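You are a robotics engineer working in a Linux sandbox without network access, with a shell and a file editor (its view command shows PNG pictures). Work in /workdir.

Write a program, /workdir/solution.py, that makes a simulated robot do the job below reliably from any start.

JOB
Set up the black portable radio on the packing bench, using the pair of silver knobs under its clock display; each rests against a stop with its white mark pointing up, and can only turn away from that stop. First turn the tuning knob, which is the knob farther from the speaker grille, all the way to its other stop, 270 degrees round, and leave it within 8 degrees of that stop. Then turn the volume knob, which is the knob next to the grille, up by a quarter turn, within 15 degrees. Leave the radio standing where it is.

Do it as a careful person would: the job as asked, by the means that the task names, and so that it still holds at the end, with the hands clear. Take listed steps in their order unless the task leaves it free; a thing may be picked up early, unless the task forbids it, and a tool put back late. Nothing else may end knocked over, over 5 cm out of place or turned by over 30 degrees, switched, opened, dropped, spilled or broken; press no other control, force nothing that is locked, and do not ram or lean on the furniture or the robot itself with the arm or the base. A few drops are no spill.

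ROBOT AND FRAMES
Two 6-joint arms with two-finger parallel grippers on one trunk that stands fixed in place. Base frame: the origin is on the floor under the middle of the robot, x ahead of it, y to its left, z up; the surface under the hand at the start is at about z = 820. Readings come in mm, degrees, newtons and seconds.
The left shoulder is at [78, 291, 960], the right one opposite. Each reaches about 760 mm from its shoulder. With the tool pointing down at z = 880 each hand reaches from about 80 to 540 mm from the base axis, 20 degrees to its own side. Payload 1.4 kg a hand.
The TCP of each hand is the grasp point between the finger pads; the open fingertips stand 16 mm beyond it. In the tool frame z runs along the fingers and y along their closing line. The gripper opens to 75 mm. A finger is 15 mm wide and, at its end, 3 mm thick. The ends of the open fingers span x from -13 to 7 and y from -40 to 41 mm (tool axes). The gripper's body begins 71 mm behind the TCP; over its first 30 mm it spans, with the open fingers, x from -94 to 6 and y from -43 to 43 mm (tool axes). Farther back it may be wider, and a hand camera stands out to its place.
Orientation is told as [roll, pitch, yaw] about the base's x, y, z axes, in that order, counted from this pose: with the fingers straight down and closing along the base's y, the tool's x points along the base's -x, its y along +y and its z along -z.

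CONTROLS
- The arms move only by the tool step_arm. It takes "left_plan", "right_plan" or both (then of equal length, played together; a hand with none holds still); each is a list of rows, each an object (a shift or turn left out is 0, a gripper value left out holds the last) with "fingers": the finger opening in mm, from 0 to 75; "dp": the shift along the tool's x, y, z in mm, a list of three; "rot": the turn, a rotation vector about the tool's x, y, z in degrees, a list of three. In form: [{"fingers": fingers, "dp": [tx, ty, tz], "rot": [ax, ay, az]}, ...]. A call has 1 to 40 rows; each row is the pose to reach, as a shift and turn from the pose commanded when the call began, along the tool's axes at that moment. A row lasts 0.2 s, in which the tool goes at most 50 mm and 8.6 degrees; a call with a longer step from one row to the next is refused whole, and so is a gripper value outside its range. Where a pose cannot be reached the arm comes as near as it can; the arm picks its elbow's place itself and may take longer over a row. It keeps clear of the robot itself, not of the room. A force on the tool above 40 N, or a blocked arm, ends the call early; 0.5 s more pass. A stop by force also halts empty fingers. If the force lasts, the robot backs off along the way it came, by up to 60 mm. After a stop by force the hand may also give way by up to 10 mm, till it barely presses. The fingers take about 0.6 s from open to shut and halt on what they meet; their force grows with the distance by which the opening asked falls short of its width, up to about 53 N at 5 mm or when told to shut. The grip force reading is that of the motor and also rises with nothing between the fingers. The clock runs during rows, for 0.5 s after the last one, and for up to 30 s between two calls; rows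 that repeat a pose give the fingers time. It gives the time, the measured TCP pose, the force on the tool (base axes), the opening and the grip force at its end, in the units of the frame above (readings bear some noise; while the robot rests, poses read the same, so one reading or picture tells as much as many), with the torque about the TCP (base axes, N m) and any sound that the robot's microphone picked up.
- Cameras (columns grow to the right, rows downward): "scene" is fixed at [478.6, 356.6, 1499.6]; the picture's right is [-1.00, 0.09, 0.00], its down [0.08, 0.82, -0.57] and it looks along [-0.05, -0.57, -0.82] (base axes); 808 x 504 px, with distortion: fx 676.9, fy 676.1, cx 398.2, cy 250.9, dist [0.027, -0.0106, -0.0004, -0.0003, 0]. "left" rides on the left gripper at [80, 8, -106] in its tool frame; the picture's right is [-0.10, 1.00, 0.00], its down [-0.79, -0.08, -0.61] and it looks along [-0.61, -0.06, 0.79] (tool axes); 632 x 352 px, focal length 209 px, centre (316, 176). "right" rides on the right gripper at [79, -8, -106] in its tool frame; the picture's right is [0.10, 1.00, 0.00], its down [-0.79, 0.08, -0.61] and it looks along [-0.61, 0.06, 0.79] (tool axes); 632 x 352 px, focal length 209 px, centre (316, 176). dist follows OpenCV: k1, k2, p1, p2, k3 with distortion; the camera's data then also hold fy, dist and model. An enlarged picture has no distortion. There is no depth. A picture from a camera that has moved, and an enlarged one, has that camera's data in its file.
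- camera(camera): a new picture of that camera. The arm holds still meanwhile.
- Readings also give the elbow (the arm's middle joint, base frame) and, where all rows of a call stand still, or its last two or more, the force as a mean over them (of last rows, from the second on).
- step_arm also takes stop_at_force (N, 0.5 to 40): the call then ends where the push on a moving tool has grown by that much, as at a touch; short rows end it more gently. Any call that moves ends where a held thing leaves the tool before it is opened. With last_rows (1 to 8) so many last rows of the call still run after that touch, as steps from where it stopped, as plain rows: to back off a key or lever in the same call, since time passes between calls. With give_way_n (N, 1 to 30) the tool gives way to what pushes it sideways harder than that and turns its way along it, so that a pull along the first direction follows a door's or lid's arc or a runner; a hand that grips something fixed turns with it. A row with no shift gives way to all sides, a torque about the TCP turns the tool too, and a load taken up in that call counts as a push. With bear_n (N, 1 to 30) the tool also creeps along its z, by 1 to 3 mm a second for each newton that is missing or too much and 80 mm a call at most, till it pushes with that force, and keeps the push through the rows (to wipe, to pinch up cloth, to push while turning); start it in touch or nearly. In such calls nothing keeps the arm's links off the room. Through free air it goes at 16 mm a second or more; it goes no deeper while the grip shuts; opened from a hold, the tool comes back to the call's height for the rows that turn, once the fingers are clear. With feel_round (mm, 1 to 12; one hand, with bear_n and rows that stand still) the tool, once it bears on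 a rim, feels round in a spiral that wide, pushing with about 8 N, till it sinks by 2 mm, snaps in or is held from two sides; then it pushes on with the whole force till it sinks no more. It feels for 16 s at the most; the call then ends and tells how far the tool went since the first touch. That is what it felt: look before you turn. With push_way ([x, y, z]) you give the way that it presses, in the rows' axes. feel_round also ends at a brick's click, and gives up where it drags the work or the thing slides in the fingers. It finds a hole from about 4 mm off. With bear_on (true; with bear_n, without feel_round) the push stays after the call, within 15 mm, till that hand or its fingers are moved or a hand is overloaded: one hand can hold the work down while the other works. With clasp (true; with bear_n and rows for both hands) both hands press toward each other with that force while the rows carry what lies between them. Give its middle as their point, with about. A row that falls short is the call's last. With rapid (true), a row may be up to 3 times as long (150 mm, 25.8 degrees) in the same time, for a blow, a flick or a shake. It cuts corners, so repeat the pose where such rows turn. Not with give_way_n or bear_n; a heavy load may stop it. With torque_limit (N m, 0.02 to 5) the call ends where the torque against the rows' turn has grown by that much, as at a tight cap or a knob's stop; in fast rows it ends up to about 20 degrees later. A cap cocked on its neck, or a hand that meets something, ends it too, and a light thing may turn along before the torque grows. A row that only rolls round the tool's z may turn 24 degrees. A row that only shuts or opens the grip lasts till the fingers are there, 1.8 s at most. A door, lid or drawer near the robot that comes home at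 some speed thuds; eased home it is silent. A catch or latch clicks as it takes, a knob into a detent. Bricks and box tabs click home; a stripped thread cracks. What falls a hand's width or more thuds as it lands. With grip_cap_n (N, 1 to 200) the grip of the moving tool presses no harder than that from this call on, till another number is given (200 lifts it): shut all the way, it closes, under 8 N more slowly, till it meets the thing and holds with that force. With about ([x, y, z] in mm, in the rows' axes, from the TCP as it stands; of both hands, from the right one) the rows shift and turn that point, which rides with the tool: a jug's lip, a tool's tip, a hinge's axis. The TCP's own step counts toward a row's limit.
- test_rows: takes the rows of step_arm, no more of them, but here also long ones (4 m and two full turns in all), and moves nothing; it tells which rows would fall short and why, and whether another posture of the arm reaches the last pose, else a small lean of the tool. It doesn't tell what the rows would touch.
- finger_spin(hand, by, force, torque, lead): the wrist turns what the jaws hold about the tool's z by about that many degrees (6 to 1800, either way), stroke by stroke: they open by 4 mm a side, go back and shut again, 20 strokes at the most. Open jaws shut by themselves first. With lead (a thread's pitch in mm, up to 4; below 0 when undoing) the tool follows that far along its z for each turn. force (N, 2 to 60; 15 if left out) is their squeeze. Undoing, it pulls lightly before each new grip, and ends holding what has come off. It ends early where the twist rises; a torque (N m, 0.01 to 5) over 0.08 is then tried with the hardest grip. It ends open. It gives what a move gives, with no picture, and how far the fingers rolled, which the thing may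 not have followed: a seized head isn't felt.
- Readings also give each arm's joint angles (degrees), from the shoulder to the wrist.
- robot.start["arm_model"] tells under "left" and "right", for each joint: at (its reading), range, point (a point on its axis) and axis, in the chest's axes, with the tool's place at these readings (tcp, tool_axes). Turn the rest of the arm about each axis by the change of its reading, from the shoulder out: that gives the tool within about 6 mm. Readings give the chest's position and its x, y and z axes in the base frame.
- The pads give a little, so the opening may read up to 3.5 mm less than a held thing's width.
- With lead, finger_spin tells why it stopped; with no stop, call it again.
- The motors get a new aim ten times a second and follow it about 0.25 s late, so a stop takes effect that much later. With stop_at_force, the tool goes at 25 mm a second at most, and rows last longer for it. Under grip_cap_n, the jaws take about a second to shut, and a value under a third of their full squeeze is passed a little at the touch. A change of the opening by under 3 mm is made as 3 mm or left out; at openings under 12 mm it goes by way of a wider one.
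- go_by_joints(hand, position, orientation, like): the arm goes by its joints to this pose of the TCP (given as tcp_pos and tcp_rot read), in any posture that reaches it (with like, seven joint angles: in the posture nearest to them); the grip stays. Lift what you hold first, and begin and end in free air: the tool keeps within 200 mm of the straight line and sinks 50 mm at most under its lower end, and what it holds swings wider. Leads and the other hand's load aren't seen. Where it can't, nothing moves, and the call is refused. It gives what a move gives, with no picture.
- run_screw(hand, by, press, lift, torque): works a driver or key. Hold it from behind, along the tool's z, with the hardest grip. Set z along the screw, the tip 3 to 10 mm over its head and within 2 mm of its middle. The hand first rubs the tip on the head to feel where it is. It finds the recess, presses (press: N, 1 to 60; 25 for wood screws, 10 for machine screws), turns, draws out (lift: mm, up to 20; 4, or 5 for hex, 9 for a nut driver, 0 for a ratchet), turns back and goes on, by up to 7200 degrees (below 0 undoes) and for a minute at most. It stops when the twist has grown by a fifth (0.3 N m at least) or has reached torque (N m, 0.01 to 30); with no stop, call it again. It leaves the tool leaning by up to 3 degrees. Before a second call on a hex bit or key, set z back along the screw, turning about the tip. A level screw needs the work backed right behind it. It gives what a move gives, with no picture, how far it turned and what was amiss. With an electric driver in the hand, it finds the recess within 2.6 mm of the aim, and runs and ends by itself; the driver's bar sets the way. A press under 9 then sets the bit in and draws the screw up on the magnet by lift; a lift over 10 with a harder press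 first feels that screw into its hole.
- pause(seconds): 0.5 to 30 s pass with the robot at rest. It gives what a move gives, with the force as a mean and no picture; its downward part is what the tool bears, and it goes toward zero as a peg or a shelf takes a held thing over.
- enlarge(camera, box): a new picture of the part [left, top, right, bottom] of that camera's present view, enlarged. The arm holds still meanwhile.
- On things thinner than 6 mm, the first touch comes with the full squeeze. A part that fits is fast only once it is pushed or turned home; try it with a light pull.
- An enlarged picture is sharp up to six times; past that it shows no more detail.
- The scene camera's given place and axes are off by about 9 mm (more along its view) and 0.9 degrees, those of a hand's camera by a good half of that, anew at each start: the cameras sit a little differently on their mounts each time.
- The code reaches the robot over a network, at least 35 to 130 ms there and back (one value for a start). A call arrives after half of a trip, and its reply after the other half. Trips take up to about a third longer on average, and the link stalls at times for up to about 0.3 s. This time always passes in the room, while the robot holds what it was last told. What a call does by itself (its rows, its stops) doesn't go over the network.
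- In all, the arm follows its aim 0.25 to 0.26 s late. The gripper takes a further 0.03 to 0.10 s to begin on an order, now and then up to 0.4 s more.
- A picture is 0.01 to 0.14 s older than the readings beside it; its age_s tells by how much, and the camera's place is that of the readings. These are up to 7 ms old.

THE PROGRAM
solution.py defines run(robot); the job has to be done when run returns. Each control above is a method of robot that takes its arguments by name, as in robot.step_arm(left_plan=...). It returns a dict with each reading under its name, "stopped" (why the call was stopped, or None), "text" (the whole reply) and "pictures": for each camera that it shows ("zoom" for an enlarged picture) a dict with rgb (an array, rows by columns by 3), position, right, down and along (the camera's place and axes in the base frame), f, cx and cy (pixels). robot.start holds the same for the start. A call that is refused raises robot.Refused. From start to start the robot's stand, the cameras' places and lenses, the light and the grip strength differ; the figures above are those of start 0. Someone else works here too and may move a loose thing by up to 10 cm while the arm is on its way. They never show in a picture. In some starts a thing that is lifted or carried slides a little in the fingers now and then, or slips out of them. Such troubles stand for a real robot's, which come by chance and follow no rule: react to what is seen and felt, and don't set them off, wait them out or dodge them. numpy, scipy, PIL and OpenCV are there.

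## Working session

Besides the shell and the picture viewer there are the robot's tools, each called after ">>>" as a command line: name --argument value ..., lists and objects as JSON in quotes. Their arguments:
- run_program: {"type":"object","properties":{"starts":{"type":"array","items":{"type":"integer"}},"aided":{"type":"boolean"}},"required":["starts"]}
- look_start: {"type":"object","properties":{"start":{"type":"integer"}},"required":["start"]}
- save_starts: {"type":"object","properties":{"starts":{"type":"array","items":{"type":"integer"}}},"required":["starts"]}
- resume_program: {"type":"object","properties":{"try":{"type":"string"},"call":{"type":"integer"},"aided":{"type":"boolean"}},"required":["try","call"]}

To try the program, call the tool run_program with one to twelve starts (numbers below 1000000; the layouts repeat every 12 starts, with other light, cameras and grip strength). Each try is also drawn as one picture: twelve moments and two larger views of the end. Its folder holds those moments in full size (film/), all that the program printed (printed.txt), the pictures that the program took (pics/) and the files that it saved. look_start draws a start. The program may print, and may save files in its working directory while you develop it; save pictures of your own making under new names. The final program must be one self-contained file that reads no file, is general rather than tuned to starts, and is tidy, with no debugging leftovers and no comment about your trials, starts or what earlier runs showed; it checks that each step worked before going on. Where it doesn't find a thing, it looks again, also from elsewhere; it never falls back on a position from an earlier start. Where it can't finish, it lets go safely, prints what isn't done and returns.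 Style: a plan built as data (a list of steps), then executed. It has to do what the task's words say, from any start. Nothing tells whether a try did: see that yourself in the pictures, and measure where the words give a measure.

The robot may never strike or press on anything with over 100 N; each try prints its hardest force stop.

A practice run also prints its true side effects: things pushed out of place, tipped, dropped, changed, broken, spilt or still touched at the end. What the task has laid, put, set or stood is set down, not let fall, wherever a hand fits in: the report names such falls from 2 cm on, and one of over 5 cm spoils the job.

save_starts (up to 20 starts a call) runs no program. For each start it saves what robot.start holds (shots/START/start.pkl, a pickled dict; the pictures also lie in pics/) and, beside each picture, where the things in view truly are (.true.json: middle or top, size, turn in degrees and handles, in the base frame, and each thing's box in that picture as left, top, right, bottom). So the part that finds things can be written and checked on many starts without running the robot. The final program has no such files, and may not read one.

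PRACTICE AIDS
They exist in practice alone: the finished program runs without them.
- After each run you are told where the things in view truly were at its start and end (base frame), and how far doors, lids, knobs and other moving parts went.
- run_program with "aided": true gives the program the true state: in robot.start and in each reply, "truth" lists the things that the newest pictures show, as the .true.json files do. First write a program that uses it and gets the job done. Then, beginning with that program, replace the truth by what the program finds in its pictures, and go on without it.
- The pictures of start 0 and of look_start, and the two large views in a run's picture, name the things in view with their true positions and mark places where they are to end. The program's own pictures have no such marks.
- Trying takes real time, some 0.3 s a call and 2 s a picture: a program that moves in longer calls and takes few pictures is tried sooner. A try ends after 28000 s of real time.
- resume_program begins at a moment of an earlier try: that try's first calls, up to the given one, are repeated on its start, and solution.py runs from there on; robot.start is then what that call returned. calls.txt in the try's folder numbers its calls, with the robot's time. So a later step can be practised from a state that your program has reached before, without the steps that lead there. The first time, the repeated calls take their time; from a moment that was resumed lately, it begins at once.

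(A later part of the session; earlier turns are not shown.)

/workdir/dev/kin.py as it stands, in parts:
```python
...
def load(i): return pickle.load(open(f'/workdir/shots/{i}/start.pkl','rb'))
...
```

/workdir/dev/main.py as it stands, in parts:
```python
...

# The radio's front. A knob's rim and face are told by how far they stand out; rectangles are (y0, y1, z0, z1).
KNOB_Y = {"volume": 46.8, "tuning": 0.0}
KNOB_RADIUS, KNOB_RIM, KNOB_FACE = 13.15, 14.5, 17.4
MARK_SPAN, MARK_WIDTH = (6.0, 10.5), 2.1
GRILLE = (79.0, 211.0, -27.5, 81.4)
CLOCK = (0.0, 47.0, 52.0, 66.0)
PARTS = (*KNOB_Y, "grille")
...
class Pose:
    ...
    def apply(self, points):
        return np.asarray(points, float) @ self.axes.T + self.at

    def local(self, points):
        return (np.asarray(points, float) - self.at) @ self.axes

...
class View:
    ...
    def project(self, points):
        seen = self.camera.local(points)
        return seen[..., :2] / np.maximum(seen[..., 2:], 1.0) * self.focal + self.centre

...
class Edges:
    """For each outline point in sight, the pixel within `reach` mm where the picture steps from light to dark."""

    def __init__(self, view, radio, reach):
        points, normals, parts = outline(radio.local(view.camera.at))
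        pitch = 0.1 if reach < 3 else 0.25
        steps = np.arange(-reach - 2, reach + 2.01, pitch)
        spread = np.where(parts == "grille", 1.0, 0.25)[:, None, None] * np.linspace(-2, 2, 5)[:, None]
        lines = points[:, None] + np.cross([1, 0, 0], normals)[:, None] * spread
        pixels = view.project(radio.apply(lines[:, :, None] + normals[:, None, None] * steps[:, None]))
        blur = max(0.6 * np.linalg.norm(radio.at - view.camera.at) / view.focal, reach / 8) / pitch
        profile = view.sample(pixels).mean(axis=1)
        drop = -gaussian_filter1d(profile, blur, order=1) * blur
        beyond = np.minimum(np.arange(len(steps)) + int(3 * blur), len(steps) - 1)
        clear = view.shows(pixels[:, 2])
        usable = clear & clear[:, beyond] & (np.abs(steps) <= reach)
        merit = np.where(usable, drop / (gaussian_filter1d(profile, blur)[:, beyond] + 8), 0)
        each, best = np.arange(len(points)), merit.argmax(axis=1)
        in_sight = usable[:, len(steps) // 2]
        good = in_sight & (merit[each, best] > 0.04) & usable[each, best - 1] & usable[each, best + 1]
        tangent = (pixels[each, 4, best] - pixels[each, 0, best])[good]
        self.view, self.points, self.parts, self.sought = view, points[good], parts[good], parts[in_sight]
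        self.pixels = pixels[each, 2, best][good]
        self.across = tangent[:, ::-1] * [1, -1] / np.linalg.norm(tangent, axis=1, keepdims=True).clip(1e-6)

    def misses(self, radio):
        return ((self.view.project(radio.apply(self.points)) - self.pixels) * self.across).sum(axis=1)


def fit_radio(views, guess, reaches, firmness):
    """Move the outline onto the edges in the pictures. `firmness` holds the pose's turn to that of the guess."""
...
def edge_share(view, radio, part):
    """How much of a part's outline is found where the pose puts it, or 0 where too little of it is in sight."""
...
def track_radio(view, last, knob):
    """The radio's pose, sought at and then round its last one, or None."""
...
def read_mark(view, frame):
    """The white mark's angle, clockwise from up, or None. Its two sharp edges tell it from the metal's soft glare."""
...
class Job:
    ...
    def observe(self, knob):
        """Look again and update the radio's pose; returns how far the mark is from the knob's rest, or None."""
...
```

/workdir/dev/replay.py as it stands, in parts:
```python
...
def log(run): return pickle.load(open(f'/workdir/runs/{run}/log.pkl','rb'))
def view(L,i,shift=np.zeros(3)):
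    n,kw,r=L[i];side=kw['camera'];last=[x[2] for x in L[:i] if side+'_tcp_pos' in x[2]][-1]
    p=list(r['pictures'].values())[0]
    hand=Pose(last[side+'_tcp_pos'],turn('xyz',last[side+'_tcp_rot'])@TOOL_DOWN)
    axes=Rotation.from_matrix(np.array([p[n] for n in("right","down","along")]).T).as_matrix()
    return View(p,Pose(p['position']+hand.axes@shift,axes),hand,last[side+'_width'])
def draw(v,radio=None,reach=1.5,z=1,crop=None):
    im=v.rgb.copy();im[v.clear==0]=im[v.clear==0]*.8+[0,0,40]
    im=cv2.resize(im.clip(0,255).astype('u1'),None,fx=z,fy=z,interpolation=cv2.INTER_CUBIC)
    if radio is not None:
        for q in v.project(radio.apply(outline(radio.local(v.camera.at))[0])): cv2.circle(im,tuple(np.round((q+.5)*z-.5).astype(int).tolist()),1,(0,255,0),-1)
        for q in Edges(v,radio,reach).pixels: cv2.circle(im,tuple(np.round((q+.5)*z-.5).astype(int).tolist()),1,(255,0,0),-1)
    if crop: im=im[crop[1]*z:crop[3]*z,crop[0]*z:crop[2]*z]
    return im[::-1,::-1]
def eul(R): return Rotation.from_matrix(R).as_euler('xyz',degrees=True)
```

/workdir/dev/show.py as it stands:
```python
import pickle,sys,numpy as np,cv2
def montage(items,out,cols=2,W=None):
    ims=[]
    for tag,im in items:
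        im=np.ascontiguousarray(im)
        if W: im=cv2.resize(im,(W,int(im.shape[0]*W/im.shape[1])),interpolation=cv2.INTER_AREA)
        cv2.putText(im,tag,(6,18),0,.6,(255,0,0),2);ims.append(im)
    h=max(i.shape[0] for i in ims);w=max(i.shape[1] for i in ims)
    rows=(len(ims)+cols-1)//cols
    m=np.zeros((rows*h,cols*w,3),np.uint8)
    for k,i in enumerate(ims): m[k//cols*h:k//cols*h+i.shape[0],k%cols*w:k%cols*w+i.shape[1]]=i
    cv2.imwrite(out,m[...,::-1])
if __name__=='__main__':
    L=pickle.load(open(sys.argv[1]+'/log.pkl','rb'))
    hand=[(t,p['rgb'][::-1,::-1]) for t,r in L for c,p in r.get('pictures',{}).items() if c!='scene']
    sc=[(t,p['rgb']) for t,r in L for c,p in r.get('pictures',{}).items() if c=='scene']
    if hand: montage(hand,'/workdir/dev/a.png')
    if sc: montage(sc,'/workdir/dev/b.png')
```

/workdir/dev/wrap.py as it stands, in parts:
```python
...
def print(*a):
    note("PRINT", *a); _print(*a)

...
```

```bash
cd /workdir && cat dev/wrap.py && cat dev/replay.py && cat dev/t14.py && cat dev/t15.py && cat dev/t7.py && ls runs
```

```text
# ---- practice wrapper
import pickle as _pk, traceback as _tb
np.set_printoptions(precision=1, suppress=True, linewidth=190)
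_LOG = []
_TXT = []
def note(*a):
    _TXT.append(" ".join(f"{x:.1f}" if isinstance(x, float) else str(x) for x in a))
class _Spy:
    def __init__(s, robot):
        s._r = robot; s.start = robot.start; s.Refused = robot.Refused
        _LOG.append(("start", {}, robot.start))
    def __getattr__(s, name):
        f = getattr(s._r, name)
        def call(**kw):
            r = f(**kw); _LOG.append((name, kw, r))
            t = {x["name"]: x for x in r.get("truth", []) or []}
            tr = ""
            if "radio" in t:
                tr = f" || {t['radio']['centre']} {t['radio']['yaw']} {t['radio'].get('tilt')} " + " ".join(str(t[k]['now']) for k in ("radio tuning knob", "radio volume knob") if k in t)
            if name == "step_arm":
                h = "left" if "left_plan" in kw else "right"
                opt = {k: v for k, v in kw.items() if not k.endswith("_plan")}
                extra = [l for l in r["text"].split("\n") if not l.startswith(("left_", "right_", "time", "chest")) and "joints allow" not in l]
                note(f"#{len(_LOG)-1} t{r['time']} {h[0]} n{len(kw[h+'_plan'])}", opt or "", "p", r[h+"_tcp_pos"], "F", r[h+"_force"], "T", r[h+"_ft_torque"], "w", r[h+"_width"], r[h+"_grip_force"], r["stopped"] or "", extra or "", tr)
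            elif name == "camera" and tr: note(f"#{len(_LOG)-1} cam", tr)
            return r
        return call
_run = run
def run(robot):
    try:
        _run(_Spy(robot))
    except Exception:
        note(_tb.format_exc()); print(_tb.format_exc()[-600:])
    finally:
        _pk.dump(_LOG, open("log.pkl", "wb")); open("notes.txt", "w").write("\n".join(_TXT) + "\n")
_observe = Job.observe
def _obs(self, knob):
    try:
        a = _observe(self, knob)
    except Trouble:
        note("LOST", knob); raise
    _LOG[-1][2]["_obs"] = dict(knob=knob, at=self.radio.at, axes=self.radio.axes, shift=self.hand.camera_shift, angle=a)
    note("track", knob, self.radio.at, Rotation.from_matrix(self.radio.axes).as_euler("xyz", degrees=True), "mark", a)
    return a
Job.observe = _obs
_settle = Hand.settle
def _set(self, goal, within, **k):
    try: _settle(self, goal, within, **k)
    finally: note("  miss", goal.at - self.pose.at, "trim", self.trim)
Hand.settle = _set
_cs = camera_shift
def camera_shift(v):
    s = _cs(v); note("shift", s); return s
_sr = search_radio
def search_radio(v):
    s = _sr(v); note("search", None if s is None else s.at); return s
_print = print
def print(*a):
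    note("PRINT", *a); _print(*a)

_swing = Job.swing_back
def _sw(self, knob, start, end):
    p = _swing(self, knob, start, end); q = self.arc(knob, start, end, GRIP_GAP)
    note("drift", knob, start, end, p[len(p)//2-1].at - q[len(p)//2-1].at, p[-1].at - q[-1].at); return p
Job.swing_back = _sw
import sys,pickle,numpy as np,cv2
sys.path.insert(0,'/workdir/dev')
from show import montage
import main
from main import *
np.set_printoptions(precision=2,suppress=True,linewidth=170)
def log(run): return pickle.load(open(f'/workdir/runs/{run}/log.pkl','rb'))
def view(L,i,shift=np.zeros(3)):
    n,kw,r=L[i];side=kw['camera'];last=[x[2] for x in L[:i] if side+'_tcp_pos' in x[2]][-1]
    p=list(r['pictures'].values())[0]
    hand=Pose(last[side+'_tcp_pos'],turn('xyz',last[side+'_tcp_rot'])@TOOL_DOWN)
    axes=Rotation.from_matrix(np.array([p[n] for n in("right","down","along")]).T).as_matrix()
    return View(p,Pose(p['position']+hand.axes@shift,axes),hand,last[side+'_width'])
def draw(v,radio=None,reach=1.5,z=1,crop=None):
    im=v.rgb.copy();im[v.clear==0]=im[v.clear==0]*.8+[0,0,40]
    im=cv2.resize(im.clip(0,255).astype('u1'),None,fx=z,fy=z,interpolation=cv2.INTER_CUBIC)
    if radio is not None:
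        for q in v.project(radio.apply(outline(radio.local(v.camera.at))[0])): cv2.circle(im,tuple(np.round((q+.5)*z-.5).astype(int).tolist()),1,(0,255,0),-1)
        for q in Edges(v,radio,reach).pixels: cv2.circle(im,tuple(np.round((q+.5)*z-.5).astype(int).tolist()),1,(255,0,0),-1)
    if crop: im=im[crop[1]*z:crop[3]*z,crop[0]*z:crop[2]*z]
    return im[::-1,::-1]
def eul(R): return Rotation.from_matrix(R).as_euler('xyz',degrees=True)
from replay import *
import glob,os,warnings
from multiprocessing import Pool
cv2.setNumThreads(1)
def one(run):
    L=log(os.path.basename(run));rng=np.random.default_rng(len(L));out=[];fp=[]
    for i,e in enumerate(L):
        if '_obs' in e[2]:
            o=e[2]['_obs'];r=Pose(o['at'],o['axes']);k=o['knob'];w=view(L,i-1,o['shift'])
            f=fit_radio([w],r*Pose(rng.normal(0,2,3)),(9,5,3,1.5),1.0)
            sh={p:edge_share(w,f,p) for p in PARTS}
            out.append((sh.pop(k),max(sh.values()),likeness(w,f),np.linalg.norm(f.apply([0,KNOB_Y[k],0])-r.apply([0,KNOB_Y[k],0]))))
            if i%2==0:
                d=rng.normal(0,1,3)*[1,1,.3];d*=rng.uniform(10,100)/np.linalg.norm(d)
                if rng.random()<.25: d=np.array([0,47*rng.choice([-1,1]),0])+rng.normal(0,3,3)
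                t=track_radio(w,r*Pose(d),k)
                fp.append((*d,np.nan if t is None else np.linalg.norm(t.apply([0,KNOB_Y[k],0])-r.apply([0,KNOB_Y[k],0])),PARTS.index(k),*([0]*7 if t is None else [*[edge_share(w,t,p) for p in PARTS],likeness(w,t),*r.local(t.at)])))
    return out,fp
if __name__=='__main__':
    runs=sorted(sum([glob.glob('/workdir/runs/'+p) for p in sys.argv[1:]],[]))
    R=Pool(os.cpu_count()).map(one,runs)
    A=np.array(sum([r[0] for r in R],[]));F=np.array(sum([r[1] for r in R],[]))
    print(len(A),'min',A.min(0),'p1',np.percentile(A,1,axis=0),'max err',A[:,3].max())
    print(len(F),'rejected',np.isnan(F[:,3]).sum(),'right',(F[:,3]<3).sum(),'wrong');print(F[F[:,3]>=3])
    print('rejected near',F[np.isnan(F[:,3])&(np.linalg.norm(F[:,:3],axis=1)<28)])
from replay import *
L=log('013_start940008')
obs=[i for i,e in enumerate(L) if '_obs' in e[2]]
ims=[]
for i in obs[4:8]+obs[-19:-15]:
    o=L[i][2]['_obs'];p=Pose(o['at'],o['axes']);k=o['knob']
    w=view(L,i-1,o['shift']);c=view(L,i,o['shift'])
    f=fit_radio([w],p,(9,5,3,1.5),1.0)
    print(i,k,p.local(f.at),[round(edge_share(w,f,q),2) for q in PARTS],round(likeness(w,f),2))
    ims.append((str(i),np.ascontiguousarray(draw(w,p,z=2,crop=(190,60,450,260)))))
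montage(ims,'/workdir/dev/a.png',4,W=480)
from replay import *
import glob,os
rows=[]
for run in sorted(sum([glob.glob('/workdir/runs/'+p) for p in sys.argv[1:]],[])):
    L=log(os.path.basename(run)); tr=None
    for i,e in enumerate(L):
        t={x['name']:x for x in e[2].get('truth',[]) or []}
        for k in('tuning','volume'):
            if f'radio {k} knob' in t: tr=dict(tr or {},**{k:t[f'radio {k} knob']['now']})
        if '_obs' in e[2]:
            o=e[2]['_obs'];r=Pose(o['at'],o['axes']);k=o['knob']
            w=view(L,i-1,o['shift']);c=view(L,i,o['shift'])
            fr=r*Pose([0,KNOB_Y[k],0]); eye=fr.local(c.camera.at)
            ms=[]
            for f in (16,16.5,17):
                main.KNOB_FACE=f; m=read_mark(c,fr); ms.append(np.nan if m is None else (m-tr[k]+180)%360-180)
            rows.append((run[-6:],i,k,tr[k],eye,ms,[edge_share(w,r,p) for p in PARTS],likeness(w,r)))
pickle.dump(rows,open('rows.pkl','wb'))
for name,sel in(('above',lambda r:r[4][2]>25),('level',lambda r:r[4][2]<=25)):
    R=[r for r in rows if sel(r)]
    for lo,hi in((-5,5),(5,80),(80,100),(100,260),(260,275)):
        M=np.array([r[5] for r in R if lo<=r[3]<hi])
        if len(M): print(name,lo,hi,'n',len(M),'none',np.isnan(M[:,1]).sum(),'mean',np.nanmean(M,0),'min',np.nanmin(M,0),'max',np.nanmax(M,0))
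    print(' share min',min(r[6][PARTS.index(r[2])] for r in R),'other',min(max(s for p,s in zip(PARTS,r[6]) if p!=r[2]) for r in R),'likeness',min(r[7] for r in R))
002_start1
003_start0
003_start10
003_start15
003_start2
003_start3
003_start4
003_start5
003_start8
004_start1
005_start1
005_start6
005_start8
006_start1
006_start6
006_start8
007_start1
007_start2
008_start11
008_start2
008_start3
008_start4
008_start7
008_start9
009_start12
009_start13
009_start14
009_start16
009_start17
009_start18
009_start2
009_start9
010_start12
010_start18
010_start19
010_start20
010_start21
010_start22
011_start4
011_start5
011_start6
012_start1000
012_start10509
012_start127011
012_start2001
012_start30002
012_start40003
012_start500004
012_start61005
012_start611010
012_start7206
012_start80307
012_start940008
013_start940008
```

```bash
cd /workdir && sed -n 283,370p dev/main.py; nproc; ls runs/012_start940008 runs/012_start940008/pics | head -150; cat runs/012_start940008/printed.txt
```

```text
def read_mark(view, frame):
    """The white mark's angle, clockwise from up, or None. Its two sharp edges tell it from the metal's soft glare."""
    angles = np.arange(0, 360, 0.5)
    sine, cosine = np.sin(np.radians(angles))[:, None, None], np.cos(np.radians(angles))[:, None, None]
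    along = np.linspace(*MARK_SPAN, 13)[:, None]
    aside = np.array([-1, -1, 1, 1]) * MARK_WIDTH / 2 + [-0.3, 0.3, -0.3, 0.3]
    y, z = -along * sine - aside * cosine, along * cosine - aside * sine
    pixels = view.project(frame.apply(np.stack([np.full(y.shape, -KNOB_FACE), y, z], axis=-1)))
    scale = view.focal / np.linalg.norm(frame.at - view.camera.at)
    detail = cv2.GaussianBlur(view.rgb, (0, 0), 0.12 * scale) - cv2.GaussianBlur(view.rgb, (0, 0), 0.8 * scale)
    colour = np.stack([view.sample(pixels, detail[..., channel]) for channel in range(3)], axis=-1)
    steps = np.linalg.norm(colour[:, :, 1::2] - colour[:, :, ::2], axis=-1).mean(axis=1)
    score = np.where(view.shows(pixels).all(axis=(1, 2)), np.sqrt(steps.prod(axis=1)), 0)
    off = (angles - angles[score.argmax()] + 180) % 360 - 180
    if score.max() <= 2.2 * score[np.abs(off) > 25].max():
        return None
    weight = np.maximum(score - 0.6 * score.max(), 0) * (np.abs(off) <= 25)
    return (angles[score.argmax()] + np.average(off, weights=weight)) % 360


def find_fingertip(view, side, step=0.1):
    """The pixel of one fingertip, seen dark against the bench, or None."""
    x, y = np.meshgrid(np.arange(26, -30, -step), np.arange(-22, 22, step), indexing="ij")
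    sheet = np.stack([x + FINGERTIP[0], y + side * (view.opening / 2 + FINGERTIP[1]), 0 * x + FINGERTIP[2]], axis=-1)
    pixels = view.project(view.hand.apply(sheet))
    red = view.sample(pixels, cv2.GaussianBlur(view.rgb[..., 0], (0, 0), 0.8))
    finger, bench = np.percentile(red, 3), np.median(red[:int(6 / step)])
    count, labels, boxes, _ = cv2.connectedComponentsWithStats((red < (finger + bench) / 2).astype(np.uint8))
    if count < 2 or bench < 1.5 * finger:
        return None
    shape = labels == 1 + boxes[1:, cv2.CC_STAT_AREA].argmax()
    end = np.flatnonzero(shape.any(axis=1))[0]
    widths = shape.sum(axis=1)[end:] * step
    if end == 0 or len(widths) < 8 / step or not 2.5 < widths[int(5 / step)] < 9:
        return None
    column = np.nonzero(shape[end:end + int(1 / step)])[1].mean()
    return pixels[end, int(round(column))]


def camera_shift(view):
    """The shift along the tool's axes that puts the camera where both fingertips are seen from, or None."""
    pixels = [find_fingertip(view, side) for side in (-1, 1)]
    if any(pixel is None for pixel in pixels):
        return None
    tips = np.array([(FINGERTIP[0], side * (view.opening / 2 + FINGERTIP[1]), FINGERTIP[2]) for side in (-1, 1)])
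    fit = least_squares(lambda shift: (view.project(view.hand.apply(tips - shift)) - pixels).ravel(), np.zeros(3))
    plausible = np.linalg.norm(fit.x) < 25 and np.abs(fit.fun).max() < 0.01 * view.focal
    return fit.x if plausible else None


# ---------------------------------------------------------------- moving

class Hand:
    """One arm with its camera. `aim` is the pose last commanded; `trim` makes up for the soft joints' sag."""

    def __init__(self, robot, side):
        self.robot, self.side = robot, side
        self.outward = 1 if side == "left" else -1
        self.reading = robot.start
        self.aim = self.pose
        self.trim = np.zeros(3)
        self.camera_shift = np.zeros(3)
        self.calibrated = False

    @property
    def pose(self):
        axes = turn("xyz", self.reading[self.side + "_tcp_rot"]) @ TOOL_DOWN
        return Pose(self.reading[self.side + "_tcp_pos"], axes)

    @property
    def opening(self):
        return self.reading[self.side + "_width"]

    def on_own_side(self, place, axes=TOOL_DOWN):
        return Pose(np.multiply(place, [1, self.outward, 1]), axes)

    def command(self, aims, fingers=None, **options):
        """Run one row for each aim; returns why the rows ended early, or None."""
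        changes = [self.aim.change_to(aim) for aim in aims]
        rows = [{"dp": change[:3].tolist(), "rot": change[3:].tolist()} for change in changes]
        if fingers is not None:
            rows = [dict(row, fingers=fingers) for row in rows]
        self.reading = self.robot.step_arm(**{self.side + "_plan": rows}, **options)
        ended = self.reading["stopped"] or ("out of reach" if "out of reach" in self.reading["text"] else None)
        self.aim = self.pose if ended else aims[-1]
        return ended

    def follow(self, path, fingers=None, mm=30.0, degrees=6.0, **options):
2
runs/012_start940008:
calls.txt
film
film.png
pics
printed.txt
solution.py

runs/012_start940008/pics:
000_left.json
000_left.png
000_right.json
000_right.png
000_scene.json
000_scene.png
005_right.json
005_right.png
008_right.json
008_right.png
009_zoom.json
009_zoom.png
011_right.json
011_right.png
014_right.json
014_right.png
015_zoom.json
015_zoom.png
017_right.json
017_right.png
018_zoom.json
018_zoom.png
020_right.json
020_right.png
021_zoom.json
021_zoom.png
024_right.json
024_right.png
025_zoom.json
025_zoom.png
027_right.json
027_right.png
028_zoom.json
028_zoom.png
030_right.json
030_right.png
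031_zoom.json
031_zoom.png
034_right.json
034_right.png
035_zoom.json
035_zoom.png
048_right.json
048_right.png
051_right.json
051_right.png
052_zoom.json
052_zoom.png
054_right.json
054_right.png
055_zoom.json
055_zoom.png
057_right.json
057_right.png
058_zoom.json
058_zoom.png
061_right.json
061_right.png
062_zoom.json
062_zoom.png
064_right.json
064_right.png
065_zoom.json
065_zoom.png
067_right.json
067_right.png
068_zoom.json
068_zoom.png
071_right.json
071_right.png
072_zoom.json
072_zoom.png
085_right.json
085_right.png
086_zoom.json
086_zoom.png
089_right.json
089_right.png
090_zoom.json
090_zoom.png
092_right.json
092_right.png
093_zoom.json
093_zoom.png
106_right.json
106_right.png
109_right.json
109_right.png
110_zoom.json
110_zoom.png
112_right.json
112_right.png
113_zoom.json
113_zoom.png
115_right.json
115_right.png
116_zoom.json
116_zoom.png
119_right.json
119_right.png
120_zoom.json
120_zoom.png
122_right.json
122_right.png
123_zoom.json
123_zoom.png
125_right.json
125_right.png
126_zoom.json
126_zoom.png
129_right.json
129_right.png
130_zoom.json
130_zoom.png
143_right.json
143_right.png
144_zoom.json
144_zoom.png
146_right.json
146_right.png
147_zoom.json
147_zoom.png
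150_right.json
150_right.png
151_zoom.json
151_zoom.png
166_right.json
166_right.png
167_zoom.json
167_zoom.png
169_right.json
169_right.png
170_zoom.json
170_zoom.png
172_right.json
172_right.png
173_zoom.json
173_zoom.png
185_right.json
185_right.png
186_zoom.json
Could not turn the tuning knob to its other stop: the right hand stays 5 mm off its place at the knob.
Could not turn the tuning knob to its other stop: the right hand stays 5 mm off its place at the knob.
The tuning knob stands at 270 degrees.
Could not turn the volume knob up a quarter turn: the radio is not where it was last seen.
Could not turn the volume knob up a quarter turn: the radio is not where it was last seen.
Could not turn the volume knob up a quarter turn: the radio is not where it was last seen.
Could not turn the volume knob up a quarter turn: the radio is not where it was last seen.
Not done: turn the volume knob up a quarter turn; check that the tuning knob is still set; check that the volume knob is still set.
```

```bash
cd /workdir && cat dev/show.py; grep -v "^#" runs/013_start940008/notes.txt | head -120
```

```text
import pickle,sys,numpy as np,cv2
def montage(items,out,cols=2,W=None):
    ims=[]
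    for tag,im in items:
        im=np.ascontiguousarray(im)
        if W: im=cv2.resize(im,(W,int(im.shape[0]*W/im.shape[1])),interpolation=cv2.INTER_AREA)
        cv2.putText(im,tag,(6,18),0,.6,(255,0,0),2);ims.append(im)
    h=max(i.shape[0] for i in ims);w=max(i.shape[1] for i in ims)
    rows=(len(ims)+cols-1)//cols
    m=np.zeros((rows*h,cols*w,3),np.uint8)
    for k,i in enumerate(ims): m[k//cols*h:k//cols*h+i.shape[0],k%cols*w:k%cols*w+i.shape[1]]=i
    cv2.imwrite(out,m[...,::-1])
if __name__=='__main__':
    L=pickle.load(open(sys.argv[1]+'/log.pkl','rb'))
    hand=[(t,p['rgb'][::-1,::-1]) for t,r in L for c,p in r.get('pictures',{}).items() if c!='scene']
    sc=[(t,p['rgb']) for t,r in L for c,p in r.get('pictures',{}).items() if c=='scene']
    if hand: montage(hand,'/workdir/dev/a.png')
    if sc: montage(sc,'/workdir/dev/b.png')
search [469.1 -22.1 865.9]
shift [-5.1  0.6  1.5]
search [472.2 -21.2 869.8]
track tuning [467.5 -14.5 864.6] [-4.8  2.9  1.7] mark -0.3
track tuning [470.7 -12.7 861.9] [-4.9  2.8  1.7] mark -0.4
track tuning [476.   -4.5 851.9] [-4.8  1.7  0.5] mark -0.9
track tuning [475.   -1.4 852.9] [-4.9  1.6  0.5] mark 0.1
track tuning [476.   -3.4 853.8] [-4.9  1.5  0.2] mark -0.7
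track tuning [472.6  -4.1 859.3] [-5.1  2.3  1. ] mark -0.4
track tuning [478.6  -5.6 866.2] [-5.8  3.3  3. ] mark -8.9
drift tuning -9.6 48.0 [-5.8  1.4 -6.3] [ -2.6   2.2 -12.4]
  miss [3.1 2.6 1.2] trim [0. 0. 0.]
  miss [ 4.  -0.4  2.3] trim [7.  0.5 8.7]
track tuning [473.   -2.2 854.4] [-4.4  2.1  0.4] mark 57.1
track tuning [471.6  -5.2 859.5] [-5.1  2.2  0.8] mark 56.9
track tuning [474.2  -6.4 865.4] [-5.4  3.   1.9] mark 54.1
drift tuning -9.2 48.0 [-2.5  1.  -5.4] [ -1.2   4.2 -11. ]
  miss [ -6.4  -2.  -12.1] trim [6.9 3.4 8. ]
  miss [-0.2 -1.4 -0. ] trim [ 5.7 -0.2 -0.2]
track tuning [474.2  -1.7 854.3] [-4.6  1.8  0.5] mark 113.6
track tuning [472.5  -3.9 859.7] [-5.1  2.2  1.1] mark 113.8
track tuning [479.1  -5.4 866.4] [-5.8  3.3  3.1] mark 118.5
drift tuning -9.0 48.0 [-6.3  1.3 -6.1] [ -4.9   3.7 -12.1]
  miss [-3.9 -0.1 -2.5] trim [ 5.7 -0.2 -0.2]
  miss [3.8 0.6 0.8] trim [ 7.   2.3 11.7]
track tuning [473.1  -2.9 855.1] [-4.4  2.3  0.5] mark 168.8
track tuning [471.8  -5.7 859.8] [-5.2  2.3  1.1] mark 168.9
track tuning [473.8  -7.1 865.8] [-5.4  2.9  1.8] mark 169.5
drift tuning -9.1 48.0 [-1.9  1.2 -5.5] [ -0.6   4.1 -10.7]
  miss [ -5.9  -2.5 -13.7] trim [ 7.   2.3 11.7]
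  miss [-0.8 -0.6 -0.4] trim [ 5.1 -1.7 -0.6]
track tuning [473.6  -1.9 854.1] [-4.6  2.   0.5] mark 224.1
track tuning [472.2  -4.2 859.4] [-5.1  2.3  0.9] mark 224.2
track tuning [477.7  -5.7 866.1] [-5.8  3.3  2.8] mark 228.6
drift tuning -9.4 48.0 [-5.3  1.4 -6.2] [ -4.1   3.8 -12. ]
  miss [-4.8  0.2 -2.9] trim [ 4.9  0.9 -1.3]
  miss [3.4 0.6 2. ] trim [ 7.   1.9 12. ]
track tuning [472.4  -2.8 854.9] [-4.4  2.   0.3] mark 269.8
track tuning [465.  -13.5 867.8] [-4.9  2.9  1.4] mark 269.6
track tuning [466.4 -14.2 863.7] [-5.   2.8  0.8] mark 269.5
PRINT The tuning knob stands at 270 degrees.
track volume [467.5 -14.4 871.4] [-4.8  2.9  1.5] mark -0.2
track volume [470.  -14.5 869.1] [-5.   2.6  1. ] mark -0.3
track volume [472.4  -8.4 866.5] [-5.3  1.9  1.2] mark -3.5
track volume [474.5  -8.  866.6] [-5.2  2.   2. ] mark -10.2
track volume [474.5  -9.9 867.1] [-5.2  2.3  1.3] mark -10.6
track volume [473.3  -8.4 872.8] [-5.6  2.3  1.7] mark -9.9
track volume [473.6  -6.8 877.9] [-5.7  1.9  1.4] mark -7.0
drift volume -36.6 10.0 [-0.7 -1.5 -4.4] [  0.9  -3.1 -10.5]
  miss [-6.4 -8.7 -9.5] trim [6.7 7.4 7. ]
  miss [0.5 1.6 3.3] trim [2.4 1.1 8.1]
track volume [474.4  -7.4 867.2] [-5.1  2.2  1.8] mark 35.7
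track volume [473.6  -7.9 870.2] [-5.4  2.4  1.7] mark 35.9
track volume [473.9  -7.7 873.4] [-5.5  2.1  1.8] mark 36.1
drift volume -18.7 10.0 [-0.1 -0.3 -3.1] [ 0.6  0.3 -5.9]
  miss [-0.5 -2.7 -9.7] trim [2.3 2.8 7.3]
  miss [-0.3  0.   0.9] trim [-0.6 -1.6 -6.2]
track volume [474.5  -5.3 866.7] [-5.1  2.2  1.6] mark 69.1
track volume [474.3  -6.5 869.8] [-5.6  2.5  1.8] mark 71.0
track volume [474.   -6.4 872.3] [-5.6  2.5  1.8] mark 70.1
drift volume -12.4 10.0 [ 0.2 -0.2 -1.9] [ 0.6  1.1 -5.2]
  miss [2.4 1.  3.5] trim [-0.6 -1.6 -6.2]
  miss [-0.3 -0.6  0.3] trim [ 1.2  0.7 -3.6]
track volume [477.7  -4.8 867.5] [-5.2  2.4  2.4] mark 85.3
track volume [469.7 -15.1 872.3] [-4.9  2.7  1.1] mark 89.5
track volume [469.7 -12.6 869.1] [-5.   2.5  1.1] mark 90.0
PRINT The volume knob stands at 90 degrees.
track tuning [466.2 -14.2 866.1] [-4.9  3.   1.1] mark 269.5
track tuning [467.2 -12.2 863.2] [-5.1  2.7  0.8] mark 269.3
PRINT The tuning knob stands at 269 degrees.
track volume [468.1 -13.2 871.7] [-4.9  2.8  1.4] mark 89.8
track volume [470.2 -12.7 869.2] [-5.   2.7  1. ] mark 90.3
PRINT The volume knob stands at 90 degrees.
PRINT The radio is set up.
```

```bash
cd /workdir/dev && cat > t16.py <<'E'
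from replay import *
L=log('013_start940008')
obs=[i for i,e in enumerate(L) if '_obs' in e[2]]
ims=[]
for i in [obs[k] for k in (0,4,5,6,9,24,25,27)]:
    o=L[i][2]['_obs'];p=Pose(o['at'],o['axes']);k=o['knob']
    c=view(L,i,o['shift'])
    ims.append((str(i)+k,np.ascontiguousarray(draw(c,p,z=1,crop=(130,0,502,352)))))
montage(ims,'/workdir/dev/a.png',4,W=400)
E
python3 t16.py
```

```text
(no output)
```

View /workdir/dev/a.png

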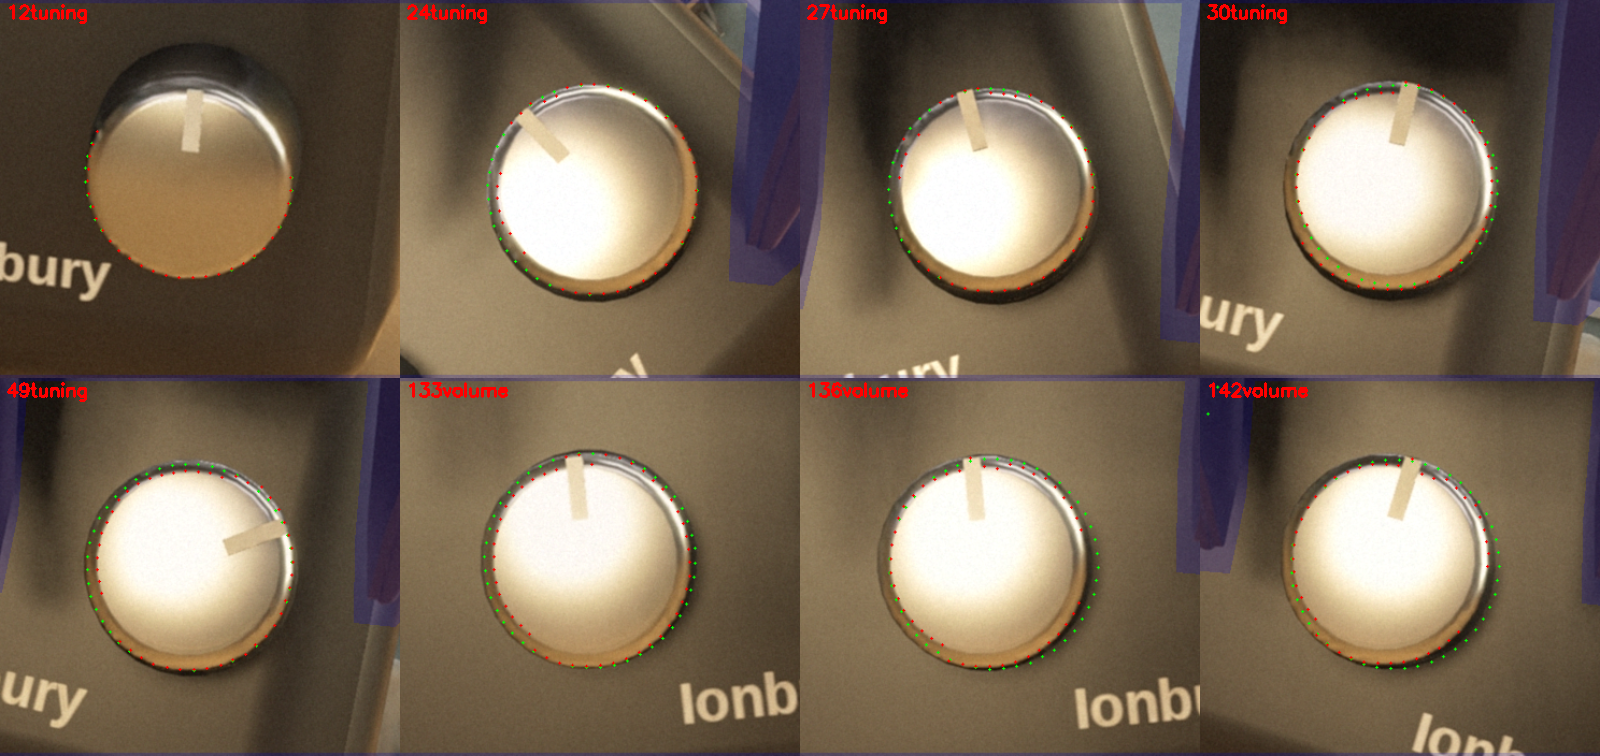

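```bash
cd /workdir/dev && cat > t17.py <<'E'
# polar profiles round the knob in close-ups: where do edges lie, for several assumed depths
from replay import *
import glob,os
ims=[]
for run,ks in (('013_start940008',(0,1,4,5,9,24)),('010_start19',(0,4,5,24)),('009_start13',(0,4,5,24)),('008_start7',(0,4))):
    L=log(run);obs=[i for i,e in enumerate(L) if '_obs' in e[2]]
    for i in [obs[k] for k in ks]:
        o=L[i][2]['_obs'];p=Pose(o['at'],o['axes']);k=o['knob'];c=view(L,i,o['shift'])
        a,r=np.meshgrid(np.radians(np.arange(0,360,1)),np.arange(16,8,-.05))
        P=np.stack([0*a-15.2,KNOB_Y[k]+r*np.cos(a),r*np.sin(a)],-1)
        px=c.project(p.apply(P)).astype('f4')
        im=cv2.remap(c.rgb,px,None,cv2.INTER_LINEAR).clip(0,255).astype('u1')
        for rr in (13.15,11.5): im[int((16-rr)/.05),::6]=(0,255,0)
        ims.append((run[-5:]+' '+str(i)+' '+str(np.round(p.local(c.camera.at)-[0,KNOB_Y[k],0]).astype(int)),im))
montage(ims,'/workdir/dev/a.png',4,W=400)
E
python3 t17.py; python3 - <<'E'
import pickle
L=pickle.load(open('/workdir/runs/013_start940008/log.pkl','rb'))
for t in L[0][2]['truth']:
    if 'radio' in t['name']: print(t)
E
```

```text
{'name': 'radio tuning knob', 'centre': [451.0, 1.0, 876.0], 'handles': [[449.0, 1.0, 876.0]], 'moves': 'turns', 'axis': [1.0, 0.0, 0.0], 'pivot': [459.0, 1.0, 876.0], 'now': 0.0, 'shut_open': [0.0, 270.0]}
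{'name': 'radio volume knob', 'centre': [451.0, 48.0, 876.0], 'handles': [[449.0, 48.0, 876.0]], 'moves': 'turns', 'axis': [1.0, 0.0, 0.0], 'pivot': [459.0, 48.0, 876.0], 'now': 0.0, 'shut_open': [0.0, 270.0]}
{'name': 'radio', 'centre': [502.0, 100.0, 916.0], 'size': [260.0, 86.0, 192.0], 'yaw': -90.0, 'tilt': 0, 'foot_top_z': [820.0, 1012.0], 'handles': [[502.0, 100.0, 1004.0]]}
```

View /workdir/dev/a.png

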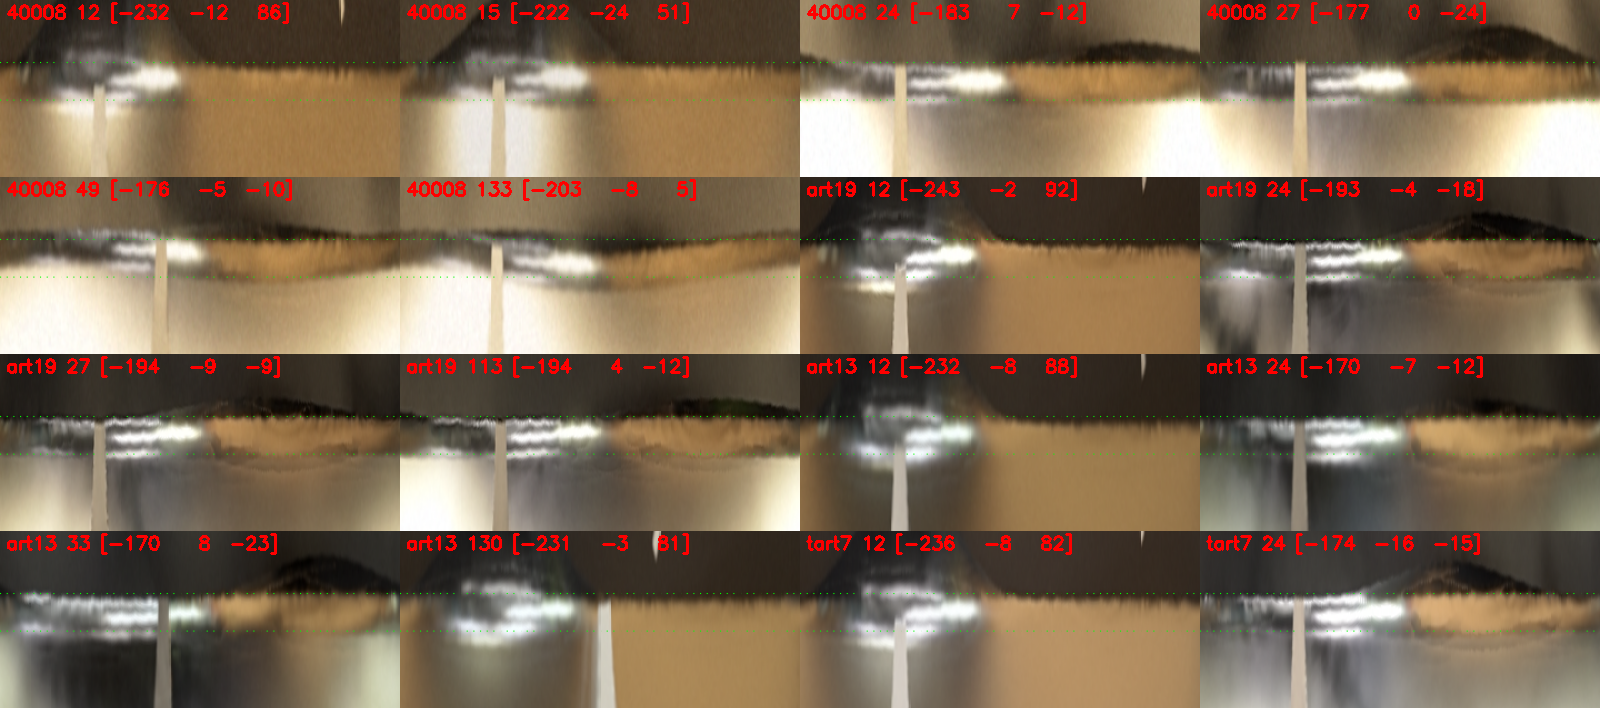

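```bash
cd /workdir/dev && python3 - <<'E'
s=open('main.py').read()
s=s.replace('''# The radio's front. A knob's rim and face are told by how far they stand out; rectangles are (y0, y1, z0, z1).
KNOB_Y = {"volume": 46.8, "tuning": 0.0}
KNOB_RADIUS, KNOB_RIM, KNOB_FACE = 13.15, 14.5, 17.4
MARK_SPAN, MARK_WIDTH = (6.0, 10.5), 2.1
''','''# The radio's front. A knob's rim, face and mark are told by how far they stand out; rectangles are (y0, y1, z0, z1).
KNOB_Y = {"volume": 46.8, "tuning": 0.0}
KNOB_RADIUS, KNOB_RIM = 13.15, 14.5
FACE_RADIUS, KNOB_FACE = 11.45, 16.4
MARK_SPAN, MARK_WIDTH, MARK_TOP = (6.0, 10.5), 2.1, 17.4
''')
s=s.replace("np.full(y.shape, -KNOB_FACE)","np.full(y.shape, -MARK_TOP)")
s=s.replace('''    """For each outline point in sight, the pixel within `reach` mm where the picture steps from light to dark."""
''','''    """For each outline point in sight, the pixel within `reach` mm where the picture steps from light to dark.

    A knob is chamfered, and under glare its face's edge shows instead of its rim, so either of the two may match.
    """
''')
s=s.replace('''        pitch = 0.1 if reach < 3 else 0.25
        steps = np.arange(-reach - 2, reach + 2.01, pitch)
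''','''        chamfer = np.where(parts == "grille", 0.0, KNOB_RADIUS - FACE_RADIUS)[:, None]
        inner = points - chamfer * normals - (chamfer > 0) * [KNOB_FACE - KNOB_RIM, 0, 0]
        pitch = 0.1 if reach < 3 else 0.25
        steps = np.arange(-reach - 4, reach + 2.01, pitch)
''')
s=s.replace("(np.abs(steps) <= reach)\n","(steps >= -reach - chamfer) & (steps <= reach)\n")
s=s.replace("usable[:, len(steps) // 2]","usable[:, np.abs(steps).argmin()]")
s=s.replace('''        self.view, self.points, self.parts, self.sought = view, points[good], parts[good], parts[in_sight]
''','''        self.view, self.parts, self.sought = view, parts[good], parts[in_sight]
        self.points = np.array([points[good], inner[good]])
''')
s=s.replace('''        return ((self.view.project(radio.apply(self.points)) - self.pixels) * self.across).sum(axis=1)
''','''        outer, inner = ((self.view.project(radio.apply(self.points)) - self.pixels) * self.across).sum(axis=-1)
        return np.where(np.abs(outer) <= np.abs(inner), outer, inner)
''')
open('main.py','w').write(s)
E
cat > t18.py <<'E'
# replay each observe() from the pose the run had before it
from replay import *
import glob,os,importlib
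from multiprocessing import Pool
cv2.setNumThreads(1)
M=importlib.import_module(os.environ.get('M','main'))
for kv in os.environ.get('SET','').split():
    k,v=kv.split('=');setattr(M,k,float(v))
def one(run):
    L=log(os.path.basename(run));out=[];prev=None;tr={};last=None
    for i,e in enumerate(L):
        t={x['name']:x for x in e[2].get('truth',[]) or []}
        for k in('tuning','volume'):
            if f'radio {k} knob' in t: tr[k]=t[f'radio {k} knob']['now']
        if '_obs' in e[2]:
            o=e[2]['_obs'];r=Pose(o['at'],o['axes']);k=o['knob'];w=view(L,i-1,o['shift']);c=view(L,i,o['shift'])
            g=r if prev is None or np.linalg.norm(prev.at-r.at)>25 else prev
            f=M.track_radio(w,g,k)
            if f is None: print('LOST',run,i,k);prev=r;continue
            sh={p:M.edge_share(w,f,p) for p in PARTS}
            f=M.fit_radio([w,c],f,(2,1),2.0);fr=f*Pose([0,KNOB_Y[k],0]);m=M.read_mark(c,fr);prev=f
            eye=fr.local(c.camera.at)
            out.append(dict(run=os.path.basename(run),i=i,k=k,above=eye[2]>25,d=(r*Pose([0,KNOB_Y[k],0])).local(fr.at),at=fr.at,rot=eul(f.axes),own=sh.pop(k),other=max(sh.values()),
                            err=np.nan if m is None else (m-tr[k]+180)%360-180,old=np.nan if o['angle'] is None else (o['angle']-tr[k]+180)%360-180))
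    return out
if __name__=='__main__':
    runs=sorted(sum([glob.glob('/workdir/runs/'+p) for p in sys.argv[1:]],[]))
    R=Pool(2).map(one,runs);pickle.dump(R,open('t18.pkl','wb'))
    for rs in R:
        if not rs: continue
        e=np.array([r['err'] for r in rs]);o=np.array([r['old'] for r in rs]);d=np.array([r['d'] for r in rs]);ab=np.array([r['above'] for r in rs])
        print(f"{rs[0]['run']:16s} own {min(r['own'] for r in rs):.2f} oth {min(r['other'] for r in rs):.2f} mark above {np.nanmax(abs(e[ab])):.1f} ({np.nanmax(abs(o[ab])):.1f}) level {np.nanmax(abs(e[~ab])):.1f} ({np.nanmax(abs(o[~ab])):.1f}) none {np.isnan(e).sum()} ({np.isnan(o).sum()}) dx {d[:,0].min():.1f}..{d[:,0].max():.1f} mean {d[:,0].mean():.1f} lat {abs(d[:,1:]).max():.1f}")
    if len(R)==1:
        for r in R[0]: print(r['i'],r['k'],r['at'],r['rot'],r['d'],round(r['own'],2),round(r['err'],1),round(r['old'],1))
E
time python3 t18.py '013*'
```

```text
013_start940008  own 0.95 oth 0.98 mark above 6.3 (0.9) level 1.9 (10.6) none 0 (0) dx -7.3..0.3 mean -1.5 lat 1.1
12 tuning [467.7  -14.48 864.5 ] [-4.8   3.02  1.79] [ 0.26  0.03 -0.13] 1.0 -0.5 -0.3
15 tuning [469.08 -12.91 862.46] [-5.04  2.83  1.25] [-1.66 -0.22  0.48] 1.0 0.3 -0.4
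18 tuning [475.17  -4.5  851.92] [-4.76  2.24  0.36] [-0.86  0.03 -0.05] 1.0 -0.2 -0.9
21 tuning [474.59  -1.41 852.78] [-4.84  1.97  0.45] [-0.46  0.01 -0.13] 1.0 0.2 0.1
24 tuning [475.35  -3.3  853.64] [-4.75  2.21  0.18] [-0.69  0.13 -0.2 ] 1.0 -0.1 -0.7
27 tuning [472.48  -4.09 859.33] [-5.13  2.28  0.94] [-0.14  0.02 -0.01] 1.0 -0.1 -0.4
30 tuning [471.79  -5.48 865.61] [-5.51  2.74  1.14] [-6.74  0.55 -0.92] 1.0 0.3 -8.9
43 tuning [472.43  -2.25 854.39] [-4.36  2.37  0.35] [-0.59 -0.07 -0.05] 1.0 0.8 0.3
46 tuning [471.45  -5.14 859.46] [-5.12  2.27  0.74] [-0.16  0.04 -0.01] 1.0 0.3 0.1
49 tuning [470.93  -6.64 865.71] [-5.49  2.88  1.03] [-3.32 -0.17  0.12] 1.0 0.4 -2.7
61 tuning [473.55  -1.67 854.24] [-4.51  2.13  0.41] [-0.6   0.04 -0.12] 1.0 -0.0 0.1
64 tuning [472.11  -3.88 859.61] [-5.05  2.27  0.96] [-0.4   0.05 -0.12] 1.0 -0.2 0.3
67 tuning [471.75  -5.46 865.69] [-5.47  2.75  1.13] [-7.29  0.47 -1.11] 1.0 0.3 5.0
80 tuning [472.76  -3.01 855.17] [-4.43  2.29  0.45] [-0.39 -0.06  0.04] 1.0 0.7 0.5
83 tuning [471.2   -5.68 859.87] [-5.24  2.38  0.92] [-0.64  0.    0.01] 0.95 0.4 0.6
86 tuning [471.45  -7.21 866.05] [-5.49  2.84  1.21] [-2.33 -0.07  0.13] 1.0 0.5 1.2
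97 tuning [473.38  -1.87 854.11] [-4.55  2.01  0.42] [-0.18  0.02 -0.02] 1.0 -0.9 -0.6
100 tuning [472.16  -4.15 859.4 ] [-5.07  2.28  0.85] [0.   0.02 0.01] 1.0 -0.8 -0.5
103 tuning [471.56  -5.6  865.44] [-5.48  2.75  1.09] [-6.06  0.53 -0.96] 1.0 -0.9 3.9
117 tuning [471.3   -2.9  854.94] [-4.43  2.4   0.11] [-1.15 -0.05 -0.02] 0.98 -1.3 -0.2
121 tuning [461.86 -14.07 869.01] [-5.1   2.71  0.71] [-3.2  -0.55  0.96] 1.0 2.6 -0.4
124 tuning [465.9  -14.25 863.98] [-5.08  2.76  0.72] [-0.5  -0.09  0.21] 1.0 -0.7 -0.5
127 volume [465.92  32.19 867.48] [-4.82  2.94  1.51] [-0.09 -0.01  0.05] 1.0 -0.2 -0.2
130 volume [468.98  32.1  865.05] [-5.01  2.62  1.02] [-0.   -0.02 -0.  ] 1.0 -0.4 -0.3
133 volume [470.19  38.56 862.36] [-5.39  2.07  0.7 ] [-1.05  0.36  0.23] 1.0 0.3 -3.5
136 volume [470.17  39.55 862.77] [-5.4   2.14  0.68] [-2.59  0.98  0.44] 1.0 -0.2 -10.2
139 volume [471.37  37.67 862.94] [-5.3   2.24  0.29] [-1.85  1.06  0.13] 1.0 -0.6 -10.6
142 volume [469.72  39.17 868.37] [-5.63  2.9   0.62] [-1.95  1.12  0.11] 1.0 0.8 -9.9
145 volume [471.46  40.35 873.62] [-5.98  3.59 -0.07] [-0.87  0.57  0.37] 1.0 0.2 -7.0
160 volume [470.36  40.04 863.21] [-5.25  2.16  0.66] [-2.37  0.88  0.23] 1.0 0.5 -9.2
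163 volume [470.08  39.55 866.06] [-5.51  2.43  0.69] [-1.96  0.96  0.23] 1.0 0.5 -9.0
166 volume [470.81  39.79 868.99] [-5.55  3.4   0.85] [-1.36  0.93  0.11] 1.0 0.9 -8.8
178 volume [471.26  41.89 862.64] [-5.24  2.18  0.78] [-1.74  0.68  0.14] 1.0 0.8 -4.3
181 volume [470.66  41.05 865.06] [-5.51  2.33  0.78] [-1.93  1.09 -0.17] 1.0 1.1 -2.4
184 volume [470.32  41.09 867.58] [-5.55  2.73  0.69] [-2.02  0.97 -0.12] 1.0 1.1 -3.3
193 volume [472.23  40.54 863.85] [-5.38  2.54  1.63] [-3.44 -1.11  0.33] 1.0 1.9 -4.1
197 volume [468.48  31.57 868.36] [-4.9   2.7   1.05] [-0.14  0.01  0.05] 1.0 0.1 0.1
200 volume [468.54  33.99 865.08] [-5.05  2.57  1.05] [-0.07 -0.01  0.02] 1.0 0.7 0.6
203 tuning [465.36 -14.32 866.43] [-4.93  3.01  0.85] [-0.84 -0.16  0.31] 1.0 -0.6 -0.5
206 tuning [466.53 -12.34 863.42] [-5.15  2.76  0.65] [-0.65 -0.11  0.22] 1.0 -1.2 -0.7
209 volume [465.19  33.12 867.64] [-4.86  2.49  0.89] [-1.64 -0.25 -0.2 ] 1.0 -6.3 0.4
212 volume [469.13  33.89 865.14] [-5.    2.71  0.99] [-0.04  0.01  0.01] 1.0 0.9 0.9
real	0m9.659s
user	0m9.073s
sys	0m0.522s
```

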